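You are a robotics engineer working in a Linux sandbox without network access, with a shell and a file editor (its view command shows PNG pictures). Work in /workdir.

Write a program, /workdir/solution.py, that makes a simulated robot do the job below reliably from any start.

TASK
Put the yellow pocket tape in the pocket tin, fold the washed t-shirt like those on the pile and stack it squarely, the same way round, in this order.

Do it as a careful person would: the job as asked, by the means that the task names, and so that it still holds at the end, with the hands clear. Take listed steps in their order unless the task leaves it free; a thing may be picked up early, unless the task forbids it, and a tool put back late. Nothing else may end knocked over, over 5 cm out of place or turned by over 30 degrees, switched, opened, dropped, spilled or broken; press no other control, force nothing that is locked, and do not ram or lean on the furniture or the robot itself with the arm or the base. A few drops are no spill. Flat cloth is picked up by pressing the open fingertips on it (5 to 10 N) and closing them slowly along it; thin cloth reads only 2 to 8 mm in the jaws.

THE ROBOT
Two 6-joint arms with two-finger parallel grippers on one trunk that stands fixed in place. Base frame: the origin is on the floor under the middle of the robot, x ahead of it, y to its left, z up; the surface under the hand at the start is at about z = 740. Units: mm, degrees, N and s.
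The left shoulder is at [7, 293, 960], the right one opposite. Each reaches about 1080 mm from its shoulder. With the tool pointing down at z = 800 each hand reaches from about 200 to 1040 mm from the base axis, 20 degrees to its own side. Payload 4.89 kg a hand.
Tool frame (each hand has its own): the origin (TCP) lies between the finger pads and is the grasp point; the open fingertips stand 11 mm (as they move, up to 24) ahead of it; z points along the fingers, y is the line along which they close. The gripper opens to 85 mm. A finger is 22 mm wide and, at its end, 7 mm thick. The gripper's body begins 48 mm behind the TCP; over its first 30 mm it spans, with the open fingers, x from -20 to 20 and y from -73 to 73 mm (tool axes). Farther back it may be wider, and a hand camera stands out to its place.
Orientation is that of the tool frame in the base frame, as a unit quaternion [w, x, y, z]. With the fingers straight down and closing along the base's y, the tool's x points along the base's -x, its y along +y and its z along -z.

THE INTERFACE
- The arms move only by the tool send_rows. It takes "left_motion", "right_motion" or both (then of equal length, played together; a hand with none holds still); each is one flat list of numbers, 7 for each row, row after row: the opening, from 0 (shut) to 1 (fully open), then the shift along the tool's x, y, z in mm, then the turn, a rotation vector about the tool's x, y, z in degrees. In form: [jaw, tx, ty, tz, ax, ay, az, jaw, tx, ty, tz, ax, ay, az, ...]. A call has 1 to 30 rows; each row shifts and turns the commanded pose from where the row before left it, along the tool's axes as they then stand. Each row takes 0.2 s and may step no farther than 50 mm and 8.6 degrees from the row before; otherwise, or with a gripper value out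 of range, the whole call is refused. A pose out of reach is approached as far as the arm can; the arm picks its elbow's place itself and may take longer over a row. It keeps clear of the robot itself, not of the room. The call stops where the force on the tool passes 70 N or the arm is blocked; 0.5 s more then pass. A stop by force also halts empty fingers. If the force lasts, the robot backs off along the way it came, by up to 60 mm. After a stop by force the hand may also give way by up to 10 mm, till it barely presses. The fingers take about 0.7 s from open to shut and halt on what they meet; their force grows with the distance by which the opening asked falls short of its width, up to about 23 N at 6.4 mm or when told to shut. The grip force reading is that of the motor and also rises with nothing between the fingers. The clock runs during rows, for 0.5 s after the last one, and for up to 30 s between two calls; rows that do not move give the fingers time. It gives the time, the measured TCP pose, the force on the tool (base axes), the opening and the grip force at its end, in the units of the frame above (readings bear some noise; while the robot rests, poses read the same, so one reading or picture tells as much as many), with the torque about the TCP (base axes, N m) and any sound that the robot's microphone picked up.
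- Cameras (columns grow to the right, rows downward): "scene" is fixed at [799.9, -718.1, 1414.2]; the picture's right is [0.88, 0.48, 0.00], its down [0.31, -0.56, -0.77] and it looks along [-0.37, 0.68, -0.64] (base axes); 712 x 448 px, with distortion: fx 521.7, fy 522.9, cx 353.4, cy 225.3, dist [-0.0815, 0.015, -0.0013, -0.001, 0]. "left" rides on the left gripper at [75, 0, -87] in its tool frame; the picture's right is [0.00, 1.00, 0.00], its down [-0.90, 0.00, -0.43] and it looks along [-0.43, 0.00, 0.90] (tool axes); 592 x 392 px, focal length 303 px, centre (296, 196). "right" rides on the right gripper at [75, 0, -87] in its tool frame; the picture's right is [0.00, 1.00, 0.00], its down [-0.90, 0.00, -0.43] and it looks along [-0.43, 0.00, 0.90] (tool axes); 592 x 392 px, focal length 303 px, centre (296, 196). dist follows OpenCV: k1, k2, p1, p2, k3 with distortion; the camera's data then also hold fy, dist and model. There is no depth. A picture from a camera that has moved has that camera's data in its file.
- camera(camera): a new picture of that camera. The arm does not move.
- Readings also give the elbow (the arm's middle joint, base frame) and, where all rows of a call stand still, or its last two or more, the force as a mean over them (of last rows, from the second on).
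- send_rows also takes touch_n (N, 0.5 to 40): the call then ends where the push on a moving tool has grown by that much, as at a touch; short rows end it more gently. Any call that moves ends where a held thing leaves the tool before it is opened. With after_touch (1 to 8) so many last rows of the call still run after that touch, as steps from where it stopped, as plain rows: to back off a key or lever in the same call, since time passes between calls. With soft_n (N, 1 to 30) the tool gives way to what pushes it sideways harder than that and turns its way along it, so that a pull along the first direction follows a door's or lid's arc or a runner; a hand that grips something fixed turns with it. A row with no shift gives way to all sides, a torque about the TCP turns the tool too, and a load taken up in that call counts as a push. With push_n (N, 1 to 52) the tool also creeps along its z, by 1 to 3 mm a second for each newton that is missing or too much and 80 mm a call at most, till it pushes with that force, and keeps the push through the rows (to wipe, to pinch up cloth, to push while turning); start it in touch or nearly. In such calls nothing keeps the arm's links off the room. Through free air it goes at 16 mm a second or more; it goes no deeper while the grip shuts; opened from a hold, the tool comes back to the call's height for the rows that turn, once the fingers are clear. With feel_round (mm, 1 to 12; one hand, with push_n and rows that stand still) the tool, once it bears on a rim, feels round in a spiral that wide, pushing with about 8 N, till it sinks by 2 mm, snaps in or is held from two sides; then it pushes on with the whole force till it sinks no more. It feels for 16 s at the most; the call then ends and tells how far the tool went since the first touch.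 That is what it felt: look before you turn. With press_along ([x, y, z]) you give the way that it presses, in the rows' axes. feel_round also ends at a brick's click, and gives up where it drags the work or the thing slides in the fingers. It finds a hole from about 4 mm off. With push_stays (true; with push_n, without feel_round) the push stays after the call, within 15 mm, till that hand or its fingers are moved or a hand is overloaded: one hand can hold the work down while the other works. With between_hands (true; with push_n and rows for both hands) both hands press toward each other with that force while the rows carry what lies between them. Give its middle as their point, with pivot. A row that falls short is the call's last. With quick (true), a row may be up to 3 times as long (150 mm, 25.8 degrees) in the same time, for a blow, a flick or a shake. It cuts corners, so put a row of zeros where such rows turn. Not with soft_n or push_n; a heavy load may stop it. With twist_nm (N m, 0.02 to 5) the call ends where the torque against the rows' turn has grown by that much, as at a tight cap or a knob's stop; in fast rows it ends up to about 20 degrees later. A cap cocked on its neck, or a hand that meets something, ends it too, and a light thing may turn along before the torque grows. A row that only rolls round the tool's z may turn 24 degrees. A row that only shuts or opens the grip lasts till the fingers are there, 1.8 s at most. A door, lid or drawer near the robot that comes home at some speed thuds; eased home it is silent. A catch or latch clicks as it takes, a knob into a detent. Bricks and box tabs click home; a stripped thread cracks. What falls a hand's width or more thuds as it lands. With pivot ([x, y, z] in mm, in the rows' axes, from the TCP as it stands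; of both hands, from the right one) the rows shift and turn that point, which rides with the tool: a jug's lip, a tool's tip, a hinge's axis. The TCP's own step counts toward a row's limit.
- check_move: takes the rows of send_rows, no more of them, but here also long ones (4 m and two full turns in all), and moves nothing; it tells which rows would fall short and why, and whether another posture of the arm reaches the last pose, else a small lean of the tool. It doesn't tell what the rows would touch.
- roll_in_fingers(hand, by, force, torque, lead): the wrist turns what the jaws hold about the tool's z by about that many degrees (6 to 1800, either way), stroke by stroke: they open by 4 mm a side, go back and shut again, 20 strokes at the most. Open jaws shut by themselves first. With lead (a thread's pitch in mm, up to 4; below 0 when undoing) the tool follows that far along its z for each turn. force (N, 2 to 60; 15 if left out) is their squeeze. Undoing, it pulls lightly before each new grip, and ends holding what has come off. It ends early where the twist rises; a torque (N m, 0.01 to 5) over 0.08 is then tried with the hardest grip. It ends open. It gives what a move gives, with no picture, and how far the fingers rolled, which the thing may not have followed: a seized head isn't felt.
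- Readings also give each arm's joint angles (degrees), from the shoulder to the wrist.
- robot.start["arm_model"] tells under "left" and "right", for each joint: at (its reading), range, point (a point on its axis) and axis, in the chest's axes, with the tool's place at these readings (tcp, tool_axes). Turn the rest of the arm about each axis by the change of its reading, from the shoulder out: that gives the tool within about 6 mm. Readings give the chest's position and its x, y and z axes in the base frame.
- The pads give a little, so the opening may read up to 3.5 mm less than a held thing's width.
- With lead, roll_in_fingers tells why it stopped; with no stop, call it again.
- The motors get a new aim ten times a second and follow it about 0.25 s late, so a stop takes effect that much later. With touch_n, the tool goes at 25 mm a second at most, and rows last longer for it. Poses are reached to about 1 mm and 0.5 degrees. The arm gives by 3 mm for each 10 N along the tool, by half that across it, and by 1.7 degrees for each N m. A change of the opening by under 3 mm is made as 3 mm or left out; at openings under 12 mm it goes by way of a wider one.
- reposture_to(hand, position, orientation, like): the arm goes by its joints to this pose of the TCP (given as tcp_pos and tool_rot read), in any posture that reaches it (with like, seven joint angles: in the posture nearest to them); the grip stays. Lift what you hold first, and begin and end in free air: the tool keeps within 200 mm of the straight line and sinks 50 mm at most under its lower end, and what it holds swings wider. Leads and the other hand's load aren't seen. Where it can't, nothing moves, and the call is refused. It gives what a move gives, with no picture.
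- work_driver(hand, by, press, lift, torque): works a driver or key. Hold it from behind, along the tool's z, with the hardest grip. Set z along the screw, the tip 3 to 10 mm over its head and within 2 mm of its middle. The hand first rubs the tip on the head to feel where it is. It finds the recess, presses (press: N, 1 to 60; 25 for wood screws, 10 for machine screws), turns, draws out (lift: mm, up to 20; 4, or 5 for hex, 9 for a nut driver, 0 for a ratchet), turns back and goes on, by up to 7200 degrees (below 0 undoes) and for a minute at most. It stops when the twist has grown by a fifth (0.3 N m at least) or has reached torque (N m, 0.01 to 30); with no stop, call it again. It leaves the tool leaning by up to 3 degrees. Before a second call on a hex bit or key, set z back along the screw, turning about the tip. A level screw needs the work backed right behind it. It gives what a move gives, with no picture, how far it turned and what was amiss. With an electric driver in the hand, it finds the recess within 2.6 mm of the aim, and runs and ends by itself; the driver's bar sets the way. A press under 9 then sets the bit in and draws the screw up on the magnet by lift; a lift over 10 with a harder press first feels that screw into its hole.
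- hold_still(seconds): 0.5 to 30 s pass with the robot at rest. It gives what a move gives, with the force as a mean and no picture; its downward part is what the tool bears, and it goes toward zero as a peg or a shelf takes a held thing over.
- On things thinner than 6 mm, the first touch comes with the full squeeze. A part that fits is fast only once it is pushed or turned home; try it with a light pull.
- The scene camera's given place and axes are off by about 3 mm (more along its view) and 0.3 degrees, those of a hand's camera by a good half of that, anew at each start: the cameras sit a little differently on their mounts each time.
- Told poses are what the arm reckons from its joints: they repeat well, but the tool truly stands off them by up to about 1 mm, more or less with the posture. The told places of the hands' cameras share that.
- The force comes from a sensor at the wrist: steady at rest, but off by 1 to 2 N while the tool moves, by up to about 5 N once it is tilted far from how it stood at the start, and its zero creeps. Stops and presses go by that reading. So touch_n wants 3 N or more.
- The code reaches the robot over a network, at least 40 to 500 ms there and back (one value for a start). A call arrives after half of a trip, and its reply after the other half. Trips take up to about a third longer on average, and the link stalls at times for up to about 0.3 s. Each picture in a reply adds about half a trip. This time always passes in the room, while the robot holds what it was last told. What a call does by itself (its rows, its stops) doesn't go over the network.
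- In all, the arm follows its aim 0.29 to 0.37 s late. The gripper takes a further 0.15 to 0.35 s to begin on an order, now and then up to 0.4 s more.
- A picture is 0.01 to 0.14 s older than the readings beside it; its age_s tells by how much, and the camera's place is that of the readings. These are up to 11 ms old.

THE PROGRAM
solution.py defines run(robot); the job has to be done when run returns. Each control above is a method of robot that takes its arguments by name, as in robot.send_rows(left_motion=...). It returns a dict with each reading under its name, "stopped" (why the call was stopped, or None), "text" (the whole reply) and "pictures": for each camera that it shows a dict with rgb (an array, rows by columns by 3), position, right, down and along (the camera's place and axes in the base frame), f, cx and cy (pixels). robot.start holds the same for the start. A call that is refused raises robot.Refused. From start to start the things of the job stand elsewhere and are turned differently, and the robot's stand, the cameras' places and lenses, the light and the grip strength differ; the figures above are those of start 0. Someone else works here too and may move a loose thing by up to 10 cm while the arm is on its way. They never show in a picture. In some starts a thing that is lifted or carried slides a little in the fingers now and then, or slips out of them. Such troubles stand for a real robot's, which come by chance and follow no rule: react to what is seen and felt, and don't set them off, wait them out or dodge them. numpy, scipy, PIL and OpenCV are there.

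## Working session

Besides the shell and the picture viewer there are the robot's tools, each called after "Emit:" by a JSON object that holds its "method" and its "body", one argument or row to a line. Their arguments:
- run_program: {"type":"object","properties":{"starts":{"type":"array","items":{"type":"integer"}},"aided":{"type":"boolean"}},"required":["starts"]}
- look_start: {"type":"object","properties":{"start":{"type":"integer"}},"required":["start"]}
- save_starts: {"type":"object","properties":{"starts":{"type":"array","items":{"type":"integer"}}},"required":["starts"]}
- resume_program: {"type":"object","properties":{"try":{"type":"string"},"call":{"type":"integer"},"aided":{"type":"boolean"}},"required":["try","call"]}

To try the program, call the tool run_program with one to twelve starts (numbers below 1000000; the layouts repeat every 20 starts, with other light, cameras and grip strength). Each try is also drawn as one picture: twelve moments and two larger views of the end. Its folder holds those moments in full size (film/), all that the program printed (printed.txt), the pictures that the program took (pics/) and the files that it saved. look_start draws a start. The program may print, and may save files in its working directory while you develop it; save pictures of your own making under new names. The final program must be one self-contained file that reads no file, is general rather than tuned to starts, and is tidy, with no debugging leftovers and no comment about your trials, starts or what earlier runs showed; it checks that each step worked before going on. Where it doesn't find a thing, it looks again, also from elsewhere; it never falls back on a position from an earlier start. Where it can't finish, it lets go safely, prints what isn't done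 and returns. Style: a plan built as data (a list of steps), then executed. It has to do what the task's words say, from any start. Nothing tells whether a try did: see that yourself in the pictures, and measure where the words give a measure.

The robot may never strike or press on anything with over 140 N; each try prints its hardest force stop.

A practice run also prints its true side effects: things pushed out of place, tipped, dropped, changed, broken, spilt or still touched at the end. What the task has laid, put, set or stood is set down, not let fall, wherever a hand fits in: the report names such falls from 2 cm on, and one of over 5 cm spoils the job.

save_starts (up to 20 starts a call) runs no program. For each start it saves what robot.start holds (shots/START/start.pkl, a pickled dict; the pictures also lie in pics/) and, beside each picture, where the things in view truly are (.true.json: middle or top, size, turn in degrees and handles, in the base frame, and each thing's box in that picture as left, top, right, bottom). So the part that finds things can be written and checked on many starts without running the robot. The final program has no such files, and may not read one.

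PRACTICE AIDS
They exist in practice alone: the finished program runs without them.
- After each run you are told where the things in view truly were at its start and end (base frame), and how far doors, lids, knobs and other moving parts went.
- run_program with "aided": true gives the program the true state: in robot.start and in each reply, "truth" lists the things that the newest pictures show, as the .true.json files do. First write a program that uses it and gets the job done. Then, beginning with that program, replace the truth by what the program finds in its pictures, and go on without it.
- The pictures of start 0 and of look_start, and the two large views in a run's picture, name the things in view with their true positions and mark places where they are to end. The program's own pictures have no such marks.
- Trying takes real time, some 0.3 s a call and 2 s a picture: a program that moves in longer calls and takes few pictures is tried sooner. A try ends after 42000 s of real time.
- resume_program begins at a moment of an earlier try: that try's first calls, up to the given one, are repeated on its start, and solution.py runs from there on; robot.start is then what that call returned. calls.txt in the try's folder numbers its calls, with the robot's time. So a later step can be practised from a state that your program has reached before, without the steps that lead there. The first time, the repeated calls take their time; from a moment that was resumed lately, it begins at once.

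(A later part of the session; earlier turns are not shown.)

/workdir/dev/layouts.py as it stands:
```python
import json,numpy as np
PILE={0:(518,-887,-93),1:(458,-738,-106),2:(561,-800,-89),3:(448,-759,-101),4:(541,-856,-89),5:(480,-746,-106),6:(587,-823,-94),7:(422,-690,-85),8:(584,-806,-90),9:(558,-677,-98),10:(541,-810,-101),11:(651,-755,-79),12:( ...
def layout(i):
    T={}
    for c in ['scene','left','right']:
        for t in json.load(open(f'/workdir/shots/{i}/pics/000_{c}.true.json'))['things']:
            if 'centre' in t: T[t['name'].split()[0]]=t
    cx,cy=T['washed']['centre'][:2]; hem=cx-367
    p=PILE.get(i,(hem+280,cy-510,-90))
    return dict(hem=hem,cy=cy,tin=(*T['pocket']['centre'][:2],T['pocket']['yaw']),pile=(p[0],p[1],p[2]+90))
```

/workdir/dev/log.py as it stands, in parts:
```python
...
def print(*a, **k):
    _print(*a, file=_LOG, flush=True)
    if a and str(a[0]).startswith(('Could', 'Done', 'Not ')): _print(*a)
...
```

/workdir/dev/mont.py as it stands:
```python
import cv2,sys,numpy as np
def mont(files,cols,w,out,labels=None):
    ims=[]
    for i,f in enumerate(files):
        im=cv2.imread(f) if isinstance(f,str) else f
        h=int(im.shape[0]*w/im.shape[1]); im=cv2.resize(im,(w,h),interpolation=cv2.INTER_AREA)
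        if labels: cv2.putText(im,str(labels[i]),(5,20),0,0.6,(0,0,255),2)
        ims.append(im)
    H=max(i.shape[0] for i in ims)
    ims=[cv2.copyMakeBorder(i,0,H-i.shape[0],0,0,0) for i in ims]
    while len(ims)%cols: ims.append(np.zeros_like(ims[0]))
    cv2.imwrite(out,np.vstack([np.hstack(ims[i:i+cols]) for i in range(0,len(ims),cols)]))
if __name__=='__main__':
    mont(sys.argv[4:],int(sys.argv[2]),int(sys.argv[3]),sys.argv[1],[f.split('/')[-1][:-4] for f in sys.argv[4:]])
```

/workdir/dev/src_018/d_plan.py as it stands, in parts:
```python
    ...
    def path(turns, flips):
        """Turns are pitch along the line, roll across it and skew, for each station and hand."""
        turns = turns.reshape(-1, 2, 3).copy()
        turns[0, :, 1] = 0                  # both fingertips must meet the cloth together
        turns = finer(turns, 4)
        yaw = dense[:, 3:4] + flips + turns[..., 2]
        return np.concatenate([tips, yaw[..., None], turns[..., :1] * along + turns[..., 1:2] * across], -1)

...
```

Emit:
{"method": "run_program", "body": {
  "starts": [8101,8103,8107,8111,8112,8114,8116,8118,8108,8100,8117,8104]
}}

```text
start 8101: the program ran to its end; ended at 195 s after 77 calls; force stops 0; side effects: none; picture: runs/041_start8101/film.png
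truly, at the start (base frame, mm): yellow pocket tape middle [288.0, 157.0, 753.0], turned -133.0 degrees; pocket tin top [535.0, 206.0, 743.0], turned -91.0 degrees; washed orange crew t-shirt middle [605.0, -190.0, 742.0], its own corners (two of the hem, then the upper outer ends) [[238.0, 59.0, 742.0], [238.0, -439.0, 742.0], [787.0, -552.0, 741.0], [787.0, 172.0, 741.0]], the middle of its top edge [918.0, -190.0, 742.0], 100% lying open; pocket tin middle [535.0, 206.0, 754.0], turned -1.0 degrees
truly, at the end (base frame, mm): yellow pocket tape middle [535.0, 204.0, 757.0], turned 179.0 degrees; pocket tin top [535.0, 206.0, 743.0], turned -91.0 degrees; washed orange crew t-shirt middle [453.0, -729.0, 811.0], its own corners (two of the hem, then the upper outer ends) [[590.0, -727.0, 800.0], [578.0, -791.0, 800.0], [518.0, -681.0, 800.0], [503.0, -790.0, 819.0]], the middle of its top edge [635.0, -770.0, 800.0], 29% lying open; folded orange crew t-shirt middle [461.0, -732.0, 789.0], turned -105.0 degrees; folded orange crew t-shirt middle [468.0, -737.0, 769.0], turned -104.0 degrees; folded orange crew t-shirt middle [472.0, -738.0, 749.0], turned -106.0 degrees; pocket tin middle [535.0, 206.0, 754.0], turned -1.0 degrees
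Done.

start 8103: the program ran to its end; ended at 201 s after 79 calls; force stops 0; side effects: none; picture: runs/041_start8103/film.png
truly, at the start (base frame, mm): yellow pocket tape middle [322.0, 275.0, 753.0], turned 62.0 degrees; pocket tin top [457.0, 156.0, 743.0], turned -64.0 degrees; washed orange crew t-shirt middle [605.0, -190.0, 742.0], its own corners (two of the hem, then the upper outer ends) [[238.0, 59.0, 742.0], [238.0, -439.0, 742.0], [787.0, -552.0, 741.0], [787.0, 172.0, 741.0]], the middle of its top edge [918.0, -190.0, 742.0], 100% lying open; pocket tin middle [457.0, 156.0, 754.0], turned 26.0 degrees
truly, at the end (base frame, mm): yellow pocket tape middle [456.0, 154.0, 757.0], turned 26.0 degrees; pocket tin top [457.0, 156.0, 743.0], turned -64.0 degrees; washed orange crew t-shirt middle [435.0, -753.0, 810.0], its own corners (two of the hem, then the upper outer ends) [[591.0, -741.0, 800.0], [553.0, -800.0, 800.0], [484.0, -701.0, 800.0], [491.0, -829.0, 814.0]], the middle of its top edge [615.0, -774.0, 801.0], 28% lying open; pocket tin middle [457.0, 156.0, 754.0], turned 26.0 degrees
Done.

start 8107: the program ran to its end; ended at 191 s after 77 calls; force stops 0; side effects: none; picture: runs/041_start8107/film.png
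truly, at the start (base frame, mm): yellow pocket tape middle [269.0, 177.0, 753.0], turned 36.0 degrees; pocket tin top [487.0, 229.0, 743.0], turned -126.0 degrees; washed orange crew t-shirt middle [605.0, -190.0, 742.0], its own corners (two of the hem, then the upper outer ends) [[238.0, 59.0, 742.0], [238.0, -439.0, 742.0], [787.0, -552.0, 741.0], [787.0, 172.0, 741.0]], the middle of its top edge [918.0, -190.0, 742.0], 100% lying open; pocket tin middle [487.0, 229.0, 754.0], turned -36.0 degrees
truly, at the end (base frame, mm): yellow pocket tape middle [483.0, 228.0, 757.0], turned 54.0 degrees; pocket tin top [487.0, 229.0, 743.0], turned -126.0 degrees; washed orange crew t-shirt middle [412.0, -686.0, 811.0], its own corners (two of the hem, then the upper outer ends) [[549.0, -633.0, 800.0], [558.0, -698.0, 800.0], [455.0, -614.0, 800.0], [497.0, -719.0, 815.0]], the middle of its top edge [593.0, -663.0, 800.0], 28% lying open; pocket tin middle [487.0, 229.0, 754.0], turned -36.0 degrees
Done.

start 8111: the program ran to its end; ended at 191 s after 77 calls; force stops 0; side effects: none; picture: runs/041_start8111/film.png
truly, at the start (base frame, mm): yellow pocket tape middle [518.0, 168.0, 753.0], turned -75.0 degrees; pocket tin top [662.0, 255.0, 743.0], turned -122.0 degrees; washed orange crew t-shirt middle [755.0, -190.0, 742.0], its own corners (two of the hem, then the upper outer ends) [[388.0, 59.0, 742.0], [388.0, -439.0, 742.0], [937.0, -552.0, 741.0], [937.0, 172.0, 741.0]], the middle of its top edge [1068.0, -190.0, 742.0], 100% lying open; pocket tin middle [662.0, 255.0, 754.0], turned -32.0 degrees
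truly, at the end (base frame, mm): yellow pocket tape middle [662.0, 253.0, 757.0], turned -33.0 degrees; pocket tin top [662.0, 255.0, 743.0], turned -122.0 degrees; washed orange crew t-shirt middle [639.0, -757.0, 810.0], its own corners (two of the hem, then the upper outer ends) [[769.0, -691.0, 800.0], [789.0, -755.0, 800.0], [669.0, -681.0, 800.0], [707.0, -782.0, 812.0]], the middle of its top edge [819.0, -720.0, 800.0], 28% lying open; folded orange crew t-shirt middle [652.0, -748.0, 789.0], turned -78.0 degrees; folded orange crew t-shirt middle [660.0, -751.0, 769.0], turned -77.0 degrees; folded orange crew t-shirt middle [667.0, -748.0, 749.0], turned -79.0 degrees; pocket tin middle [662.0, 255.0, 754.0], turned -32.0 degrees
Done.

start 8112: the program ran to its end; ended at 205 s after 81 calls; force stops 0; side effects: none; picture: runs/041_start8112/film.png
truly, at the start (base frame, mm): yellow pocket tape middle [350.0, 97.0, 753.0], turned -34.0 degrees; pocket tin top [540.0, 158.0, 743.0], turned -58.0 degrees; washed orange crew t-shirt middle [655.0, -290.0, 742.0], its own corners (two of the hem, then the upper outer ends) [[288.0, -41.0, 742.0], [288.0, -539.0, 742.0], [837.0, -652.0, 741.0], [837.0, 72.0, 741.0]], the middle of its top edge [968.0, -290.0, 742.0], 100% lying open; pocket tin middle [540.0, 158.0, 754.0], turned 32.0 degrees
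truly, at the end (base frame, mm): yellow pocket tape middle [540.0, 159.0, 757.0], turned -59.0 degrees; pocket tin top [540.0, 158.0, 743.0], turned -58.0 degrees; washed orange crew t-shirt middle [473.0, -808.0, 811.0], its own corners (two of the hem, then the upper outer ends) [[621.0, -769.0, 800.0], [599.0, -831.0, 800.0], [511.0, -749.0, 800.0], [531.0, -857.0, 826.0]], the middle of its top edge [655.0, -792.0, 802.0], 28% lying open; folded orange crew t-shirt middle [485.0, -801.0, 789.0], turned -87.0 degrees; folded orange crew t-shirt middle [494.0, -798.0, 769.0], turned -85.0 degrees; folded orange crew t-shirt middle [499.0, -801.0, 749.0], turned -87.0 degrees; pocket tin middle [540.0, 158.0, 754.0], turned 32.0 degrees
Done.

start 8114: the program ran to its end; ended at 235 s after 79 calls; force stops 0; side effects: none; picture: runs/041_start8114/film.png
truly, at the start (base frame, mm): yellow pocket tape middle [480.0, 58.0, 753.0], turned -176.0 degrees; pocket tin top [663.0, 204.0, 743.0], turned -120.0 degrees; washed orange crew t-shirt middle [705.0, -240.0, 742.0], its own corners (two of the hem, then the upper outer ends) [[338.0, 9.0, 742.0], [338.0, -489.0, 742.0], [887.0, -602.0, 741.0], [887.0, 122.0, 741.0]], the middle of its top edge [1018.0, -240.0, 742.0], 100% lying open; pocket tin middle [663.0, 204.0, 754.0], turned -30.0 degrees
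truly, at the end (base frame, mm): yellow pocket tape middle [664.0, 205.0, 757.0], turned -120.0 degrees; pocket tin top [663.0, 204.0, 743.0], turned -120.0 degrees; washed orange crew t-shirt middle [499.0, -783.0, 812.0], its own corners (two of the hem, then the upper outer ends) [[637.0, -732.0, 807.0], [631.0, -793.0, 800.0], [525.0, -753.0, 800.0], [586.0, -829.0, 822.0]], the middle of its top edge [681.0, -765.0, 800.0], 28% lying open; folded orange crew t-shirt middle [516.0, -778.0, 789.0], turned -86.0 degrees; folded orange crew t-shirt middle [525.0, -775.0, 769.0], turned -85.0 degrees; folded orange crew t-shirt middle [530.0, -778.0, 749.0], turned -86.0 degrees; pocket tin middle [663.0, 204.0, 754.0], turned -30.0 degrees
Done.

start 8116: the program ran to its end; ended at 205 s after 77 calls; force stops 0; side effects: none; picture: runs/041_start8116/film.png
truly, at the start (base frame, mm): yellow pocket tape middle [402.0, 119.0, 753.0], turned -151.0 degrees; pocket tin top [558.0, 258.0, 743.0], turned -96.0 degrees; washed orange crew t-shirt middle [705.0, -190.0, 742.0], its own corners (two of the hem, then the upper outer ends) [[338.0, 59.0, 742.0], [338.0, -439.0, 742.0], [887.0, -552.0, 741.0], [887.0, 172.0, 741.0]], the middle of its top edge [1018.0, -190.0, 742.0], 100% lying open; pocket tin middle [558.0, 258.0, 754.0], turned -6.0 degrees
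truly, at the end (base frame, mm): yellow pocket tape middle [557.0, 259.0, 757.0], turned -96.0 degrees; pocket tin top [558.0, 258.0, 743.0], turned -96.0 degrees; washed orange crew t-shirt middle [527.0, -693.0, 809.0], its own corners (two of the hem, then the upper outer ends) [[661.0, -670.0, 800.0], [666.0, -741.0, 800.0], [591.0, -638.0, 800.0], [600.0, -746.0, 808.0]], the middle of its top edge [716.0, -689.0, 800.0], 29% lying open; folded orange crew t-shirt middle [538.0, -690.0, 789.0], turned -94.0 degrees; folded orange crew t-shirt middle [553.0, -699.0, 749.0], turned -94.0 degrees; pocket tin middle [558.0, 258.0, 754.0], turned -6.0 degrees
Done.

start 8118: the program ran to its end; ended at 218 s after 77 calls; force stops 0; side effects: none; picture: runs/041_start8118/film.png
truly, at the start (base frame, mm): yellow pocket tape middle [368.0, 263.0, 753.0], turned -159.0 degrees; pocket tin top [567.0, 154.0, 743.0], turned -72.0 degrees; washed orange crew t-shirt middle [705.0, -190.0, 742.0], its own corners (two of the hem, then the upper outer ends) [[338.0, 59.0, 742.0], [338.0, -439.0, 742.0], [887.0, -552.0, 741.0], [887.0, 172.0, 741.0]], the middle of its top edge [1018.0, -190.0, 742.0], 100% lying open; pocket tin middle [567.0, 154.0, 754.0], turned 18.0 degrees
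truly, at the end (base frame, mm): yellow pocket tape middle [568.0, 153.0, 757.0], turned -72.0 degrees; pocket tin top [567.0, 154.0, 743.0], turned -72.0 degrees; washed orange crew t-shirt middle [605.0, -772.0, 811.0], its own corners (two of the hem, then the upper outer ends) [[748.0, -737.0, 800.0], [750.0, -800.0, 800.0], [655.0, -712.0, 800.0], [668.0, -782.0, 821.0]], the middle of its top edge [790.0, -759.0, 799.0], 28% lying open; folded orange crew t-shirt middle [610.0, -767.0, 789.0], turned -90.0 degrees; folded orange crew t-shirt middle [619.0, -770.0, 769.0], turned -88.0 degrees; folded orange crew t-shirt middle [625.0, -772.0, 749.0], turned -90.0 degrees; pocket tin middle [567.0, 154.0, 754.0], turned 18.0 degrees
Done.

start 8108: the program ran to its end; ended at 237 s after 85 calls; force stops 0; side effects: none; picture: runs/041_start8108/film.png
truly, at the start (base frame, mm): yellow pocket tape middle [401.0, 55.0, 753.0], turned 9.0 degrees; pocket tin top [571.0, 31.0, 743.0], turned -101.0 degrees; washed orange crew t-shirt middle [705.0, -290.0, 742.0], its own corners (two of the hem, then the upper outer ends) [[338.0, -41.0, 742.0], [338.0, -539.0, 742.0], [888.0, -652.0, 741.0], [887.0, 72.0, 741.0]], the middle of its top edge [1019.0, -290.0, 742.0], 100% lying open; pocket tin middle [571.0, 31.0, 754.0], turned -11.0 degrees
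truly, at the end (base frame, mm): yellow pocket tape middle [572.0, 27.0, 757.0], turned 79.0 degrees; pocket tin top [571.0, 31.0, 743.0], turned -101.0 degrees; washed orange crew t-shirt middle [573.0, -803.0, 812.0], its own corners (two of the hem, then the upper outer ends) [[699.0, -762.0, 800.0], [709.0, -817.0, 800.0], [627.0, -739.0, 800.0], [642.0, -828.0, 812.0]], the middle of its top edge [757.0, -789.0, 800.0], 28% lying open; folded orange crew t-shirt middle [589.0, -799.0, 789.0], turned -89.0 degrees; folded orange crew t-shirt middle [598.0, -798.0, 769.0], turned -88.0 degrees; folded orange crew t-shirt middle [604.0, -802.0, 749.0], turned -89.0 degrees; pocket tin middle [571.0, 31.0, 754.0], turned -11.0 degrees
Done.

start 8100: the program ran to its end; ended at 213 s after 82 calls; force stops 0; side effects: none; picture: runs/041_start8100/film.png
truly, at the start (base frame, mm): yellow pocket tape middle [393.0, -2.0, 753.0], turned -92.0 degrees; pocket tin top [586.0, 75.0, 743.0], turned -58.0 degrees; washed orange crew t-shirt middle [605.0, -340.0, 742.0], its own corners (two of the hem, then the upper outer ends) [[238.0, -91.0, 742.0], [238.0, -589.0, 742.0], [788.0, -702.0, 741.0], [787.0, 22.0, 741.0]], the middle of its top edge [919.0, -340.0, 742.0], 100% lying open; pocket tin middle [586.0, 75.0, 754.0], turned 32.0 degrees
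truly, at the end (base frame, mm): yellow pocket tape middle [588.0, 78.0, 757.0], turned -148.0 degrees; pocket tin top [586.0, 75.0, 743.0], turned -58.0 degrees; washed orange crew t-shirt middle [493.0, -877.0, 810.0], its own corners (two of the hem, then the upper outer ends) [[622.0, -847.0, 803.0], [625.0, -903.0, 800.0], [545.0, -806.0, 800.0], [560.0, -935.0, 808.0]], the middle of its top edge [684.0, -882.0, 800.0], 28% lying open; folded orange crew t-shirt middle [512.0, -876.0, 789.0], turned -93.0 degrees; folded orange crew t-shirt middle [522.0, -884.0, 769.0], turned -92.0 degrees; folded orange crew t-shirt middle [527.0, -886.0, 749.0], turned -94.0 degrees; pocket tin middle [586.0, 75.0, 754.0], turned 32.0 degrees
Done.

start 8117: the program ran to its end; ended at 217 s after 77 calls; force stops 0; side effects: none; picture: runs/041_start8117/film.png
truly, at the start (base frame, mm): yellow pocket tape middle [382.0, 9.0, 753.0], turned 95.0 degrees; pocket tin top [550.0, 147.0, 743.0], turned -81.0 degrees; washed orange crew t-shirt middle [705.0, -340.0, 742.0], its own corners (two of the hem, then the upper outer ends) [[338.0, -91.0, 742.0], [338.0, -589.0, 742.0], [888.0, -702.0, 741.0], [887.0, 22.0, 741.0]], the middle of its top edge [1019.0, -340.0, 742.0], 100% lying open; pocket tin middle [550.0, 147.0, 754.0], turned 9.0 degrees
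truly, at the end (base frame, mm): yellow pocket tape middle [550.0, 148.0, 757.0], turned 9.0 degrees; pocket tin top [550.0, 147.0, 743.0], turned -81.0 degrees; washed orange crew t-shirt middle [629.0, -915.0, 810.0], its own corners (two of the hem, then the upper outer ends) [[779.0, -920.0, 800.0], [737.0, -967.0, 800.0], [674.0, -858.0, 800.0], [699.0, -991.0, 811.0]], the middle of its top edge [813.0, -964.0, 800.0], 29% lying open; pocket tin middle [550.0, 147.0, 754.0], turned 9.0 degrees; folded orange crew t-shirt middle [654.0, -914.0, 789.0], turned -105.0 degrees; folded orange crew t-shirt middle [659.0, -919.0, 769.0], turned -104.0 degrees; folded orange crew t-shirt middle [663.0, -914.0, 749.0], turned -105.0 degrees
Done.

start 8104: the program ran to its end; ended at 200 s after 79 calls; force stops 0; side effects: none; picture: runs/041_start8104/film.png
truly, at the start (base frame, mm): yellow pocket tape middle [400.0, 119.0, 753.0], turned 66.0 degrees; pocket tin top [659.0, 160.0, 743.0], turned -73.0 degrees; washed orange crew t-shirt middle [705.0, -290.0, 742.0], its own corners (two of the hem, then the upper outer ends) [[338.0, -41.0, 742.0], [338.0, -539.0, 742.0], [888.0, -652.0, 741.0], [887.0, 72.0, 741.0]], the middle of its top edge [1019.0, -290.0, 742.0], 100% lying open; pocket tin middle [659.0, 160.0, 754.0], turned 17.0 degrees
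truly, at the end (base frame, mm): yellow pocket tape middle [657.0, 159.0, 757.0], turned 17.0 degrees; pocket tin top [659.0, 160.0, 743.0], turned -73.0 degrees; washed orange crew t-shirt middle [532.0, -852.0, 811.0], its own corners (two of the hem, then the upper outer ends) [[665.0, -815.0, 800.0], [665.0, -857.0, 800.0], [569.0, -797.0, 800.0], [613.0, -902.0, 809.0]], the middle of its top edge [718.0, -833.0, 800.0], 29% lying open; folded orange crew t-shirt middle [543.0, -847.0, 789.0], turned -88.0 degrees; folded orange crew t-shirt middle [552.0, -847.0, 769.0], turned -87.0 degrees; folded orange crew t-shirt middle [557.0, -849.0, 749.0], turned -88.0 degrees; pocket tin middle [659.0, 160.0, 754.0], turned 17.0 degrees
Done.
```

```bash
cd /workdir/dev
python - <<'E'
import sys; sys.path.insert(0,'/workdir/dev')
from layouts import layout
for k in (1,3,7,11,12,14,16,18,8,0,17,4): print(k,layout(k)['pile'])
E
P3=$(python -c "
from layouts import layout
p=layout(3)['pile']; print(f'{p[0]},{p[1]},{p[2]-90}')"); P7=$(python -c "
from layouts import layout
p=layout(7)['pile']; print(f'{p[0]},{p[1]},{p[2]-90}')")
python fin.py 041 8101:461,-732,-105 8103:$P3 8107:$P7 8111:652,-748,-78 8112:485,-801,-87 8114:516,-778,-86 8116:538,-690,-94 8118:610,-767,-90 8108:589,-799,-89 8100:512,-876,-93 8117:654,-914,-105 8104:543,-847,-88; cat ../runs/041_*/printed.txt | sort | uniq -c
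```

```text
1 (458, -738, -16)
3 (448, -759, -11)
7 (422, -690, 5)
11 (651, -755, 11)
12 (481, -806, 3)
14 (516, -787, 4)
16 (533, -698, -6)
18 (610, -775, 1)
8 (584, -806, 0)
0 (518, -887, -3)
17 (649, -924, -13)
4 (541, -856, 1)
8101 left med 138 [131 140] right med 139 [120 147] back med 182 [176 189] front max 192 | width 277 length 374
8103 left med 141 [131 155] right med 139 [111 151] back med 180 [174 187] front max 189 | width 282 length 369
8107 left med 138 [131 150] right med 134 [114 139] back med 179 [175 191] front max 192 | width 273 length 371
8111 left med 129 [125 132] right med 150 [145 155] back med 183 [181 185] front max 186 | width 281 length 370
8112 left med 129 [123 137] right med 147 [115 153] back med 180 [177 187] front max 188 | width 277 length 367
8114 left med 133 [127 140] right med 142 [128 146] back med 190 [188 198] front max 185 | width 275 length 375
8116 left med 136 [129 145] right med 140 [118 150] back med 183 [177 190] front max 199 | width 278 length 381
8118 left med 135 [124 138] right med 146 [100 153] back med 173 [171 181] front max 197 | width 280 length 370
8108 left med 133 [126 134] right med 144 [141 145] back med 190 [187 198] front max 186 | width 276 length 376
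8100 left med 138 [134 139] right med 138 [128 145] back med 193 [191 197] front max 192 | width 275 length 385
8117 left med 135 [130 141] right med 149 [139 153] back med 195 [190 199] front max 188 | width 283 length 383
8104 left med 135 [125 143] right med 146 [139 149] back med 185 [183 190] front max 195 | width 282 length 380
     12 Done.
```

View /workdir/dev/a.png

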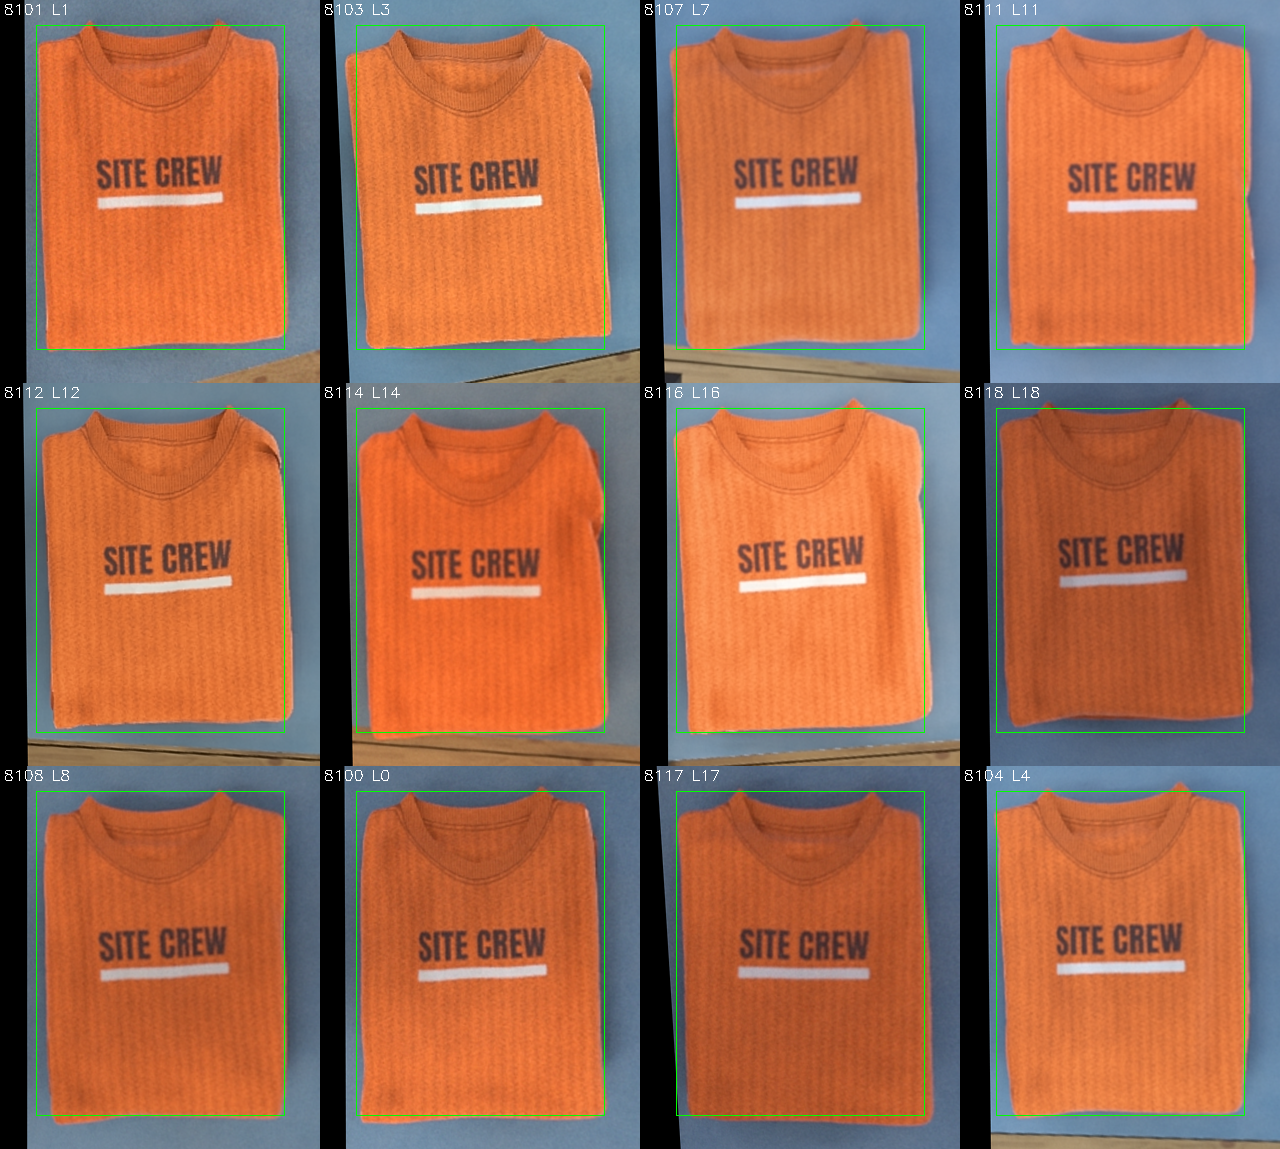

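```bash
cd /workdir/dev
sed -e "s/^    print(n,'left med.*/    print(n,'right edge, hem end to shoulder',R,'| back edge at right end',B[0].round())/" -e "s#/workdir/dev/a.png#/workdir/dev/b.png#" fin.py > fin2.py
python fin2.py 041 8101:461,-732,-105 8103:448,-759,-101 8107:422,-690,-85 8112:485,-801,-87 8116:538,-690,-94 8118:610,-767,-90
cd ..; cmp solution.py runs/041_start8104/solution.py && echo "same file as validated"; grep -nE "open\(|pickle|truth|import os|print\(" solution.py; grep -niE "#.*(run |start [0-9]|trial|tried|debug|todo)" solution.py; python -m pyflakes solution.py 2>&1 | head -5
```

```text
8101 right edge, hem end to shoulder [120. 146. 147. 147. 145. 145. 144. 143. 141. 141. 140. 139. 138. 138. 138. 138. 137. 136. 136. 135. 136. 135.] | back edge at right end 176.0
8103 right edge, hem end to shoulder [111. 151. 150. 150. 147. 147. 146. 146. 144. 143. 142. 141. 138. 137. 135. 134. 132. 131. 128. 127. 128. 125.] | back edge at right end 174.0
8107 right edge, hem end to shoulder [114. 136. 137. 138. 137. 139. 138. 136. 137. 136. 135. 135. 134. 134. 134. 133. 131. 131. 129. 128. 128. 126.] | back edge at right end 175.0
8112 right edge, hem end to shoulder [115. 152. 153. 152. 152. 152. 152. 151. 150. 150. 148. 148. 147. 147. 145. 145. 143. 142. 141. 139. 138. 135.] | back edge at right end 179.0
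8116 right edge, hem end to shoulder [118. 148. 150. 150. 148. 148. 145. 144. 142. 141. 140. 139. 139. 140. 140. 138. 137. 135. 135. 138. 137. 137.] | back edge at right end 177.0
8118 right edge, hem end to shoulder [100. 150. 153. 152. 152. 150. 150. 150. 149. 149. 147. 147. 145. 144. 144. 144. 143. 143. 143. 142. 142. 142.] | back edge at right end 171.0
same file as validated
965:            print(f'Could not {step.name}: {trouble}.')
975:    print('Not done: ' + '; '.join(undone) + '.' if undone else 'Done.')
python3.13: No module named pyflakes
```

View /workdir/runs/041_start8103/film.png

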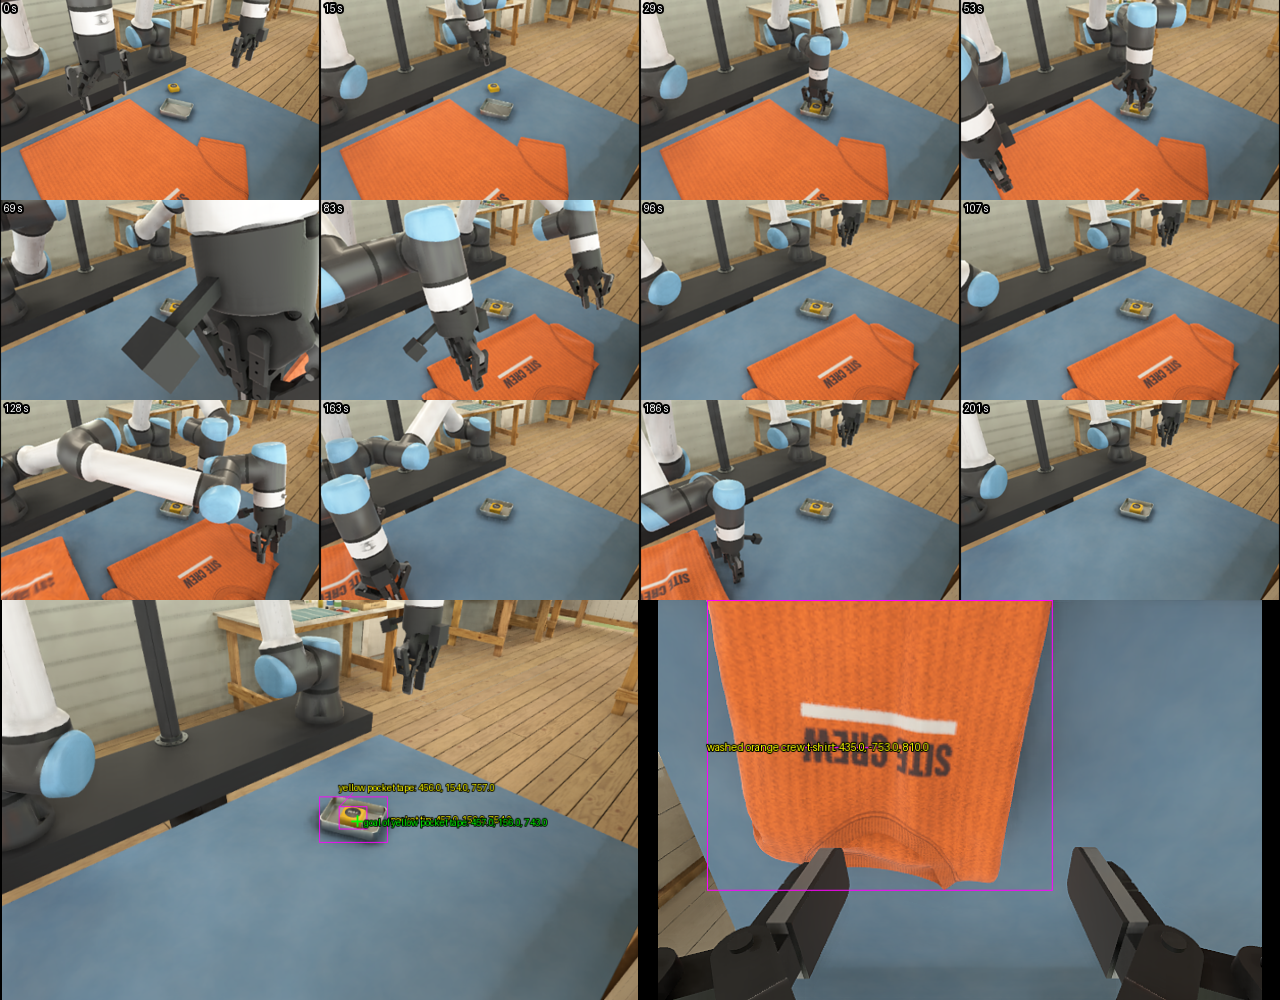

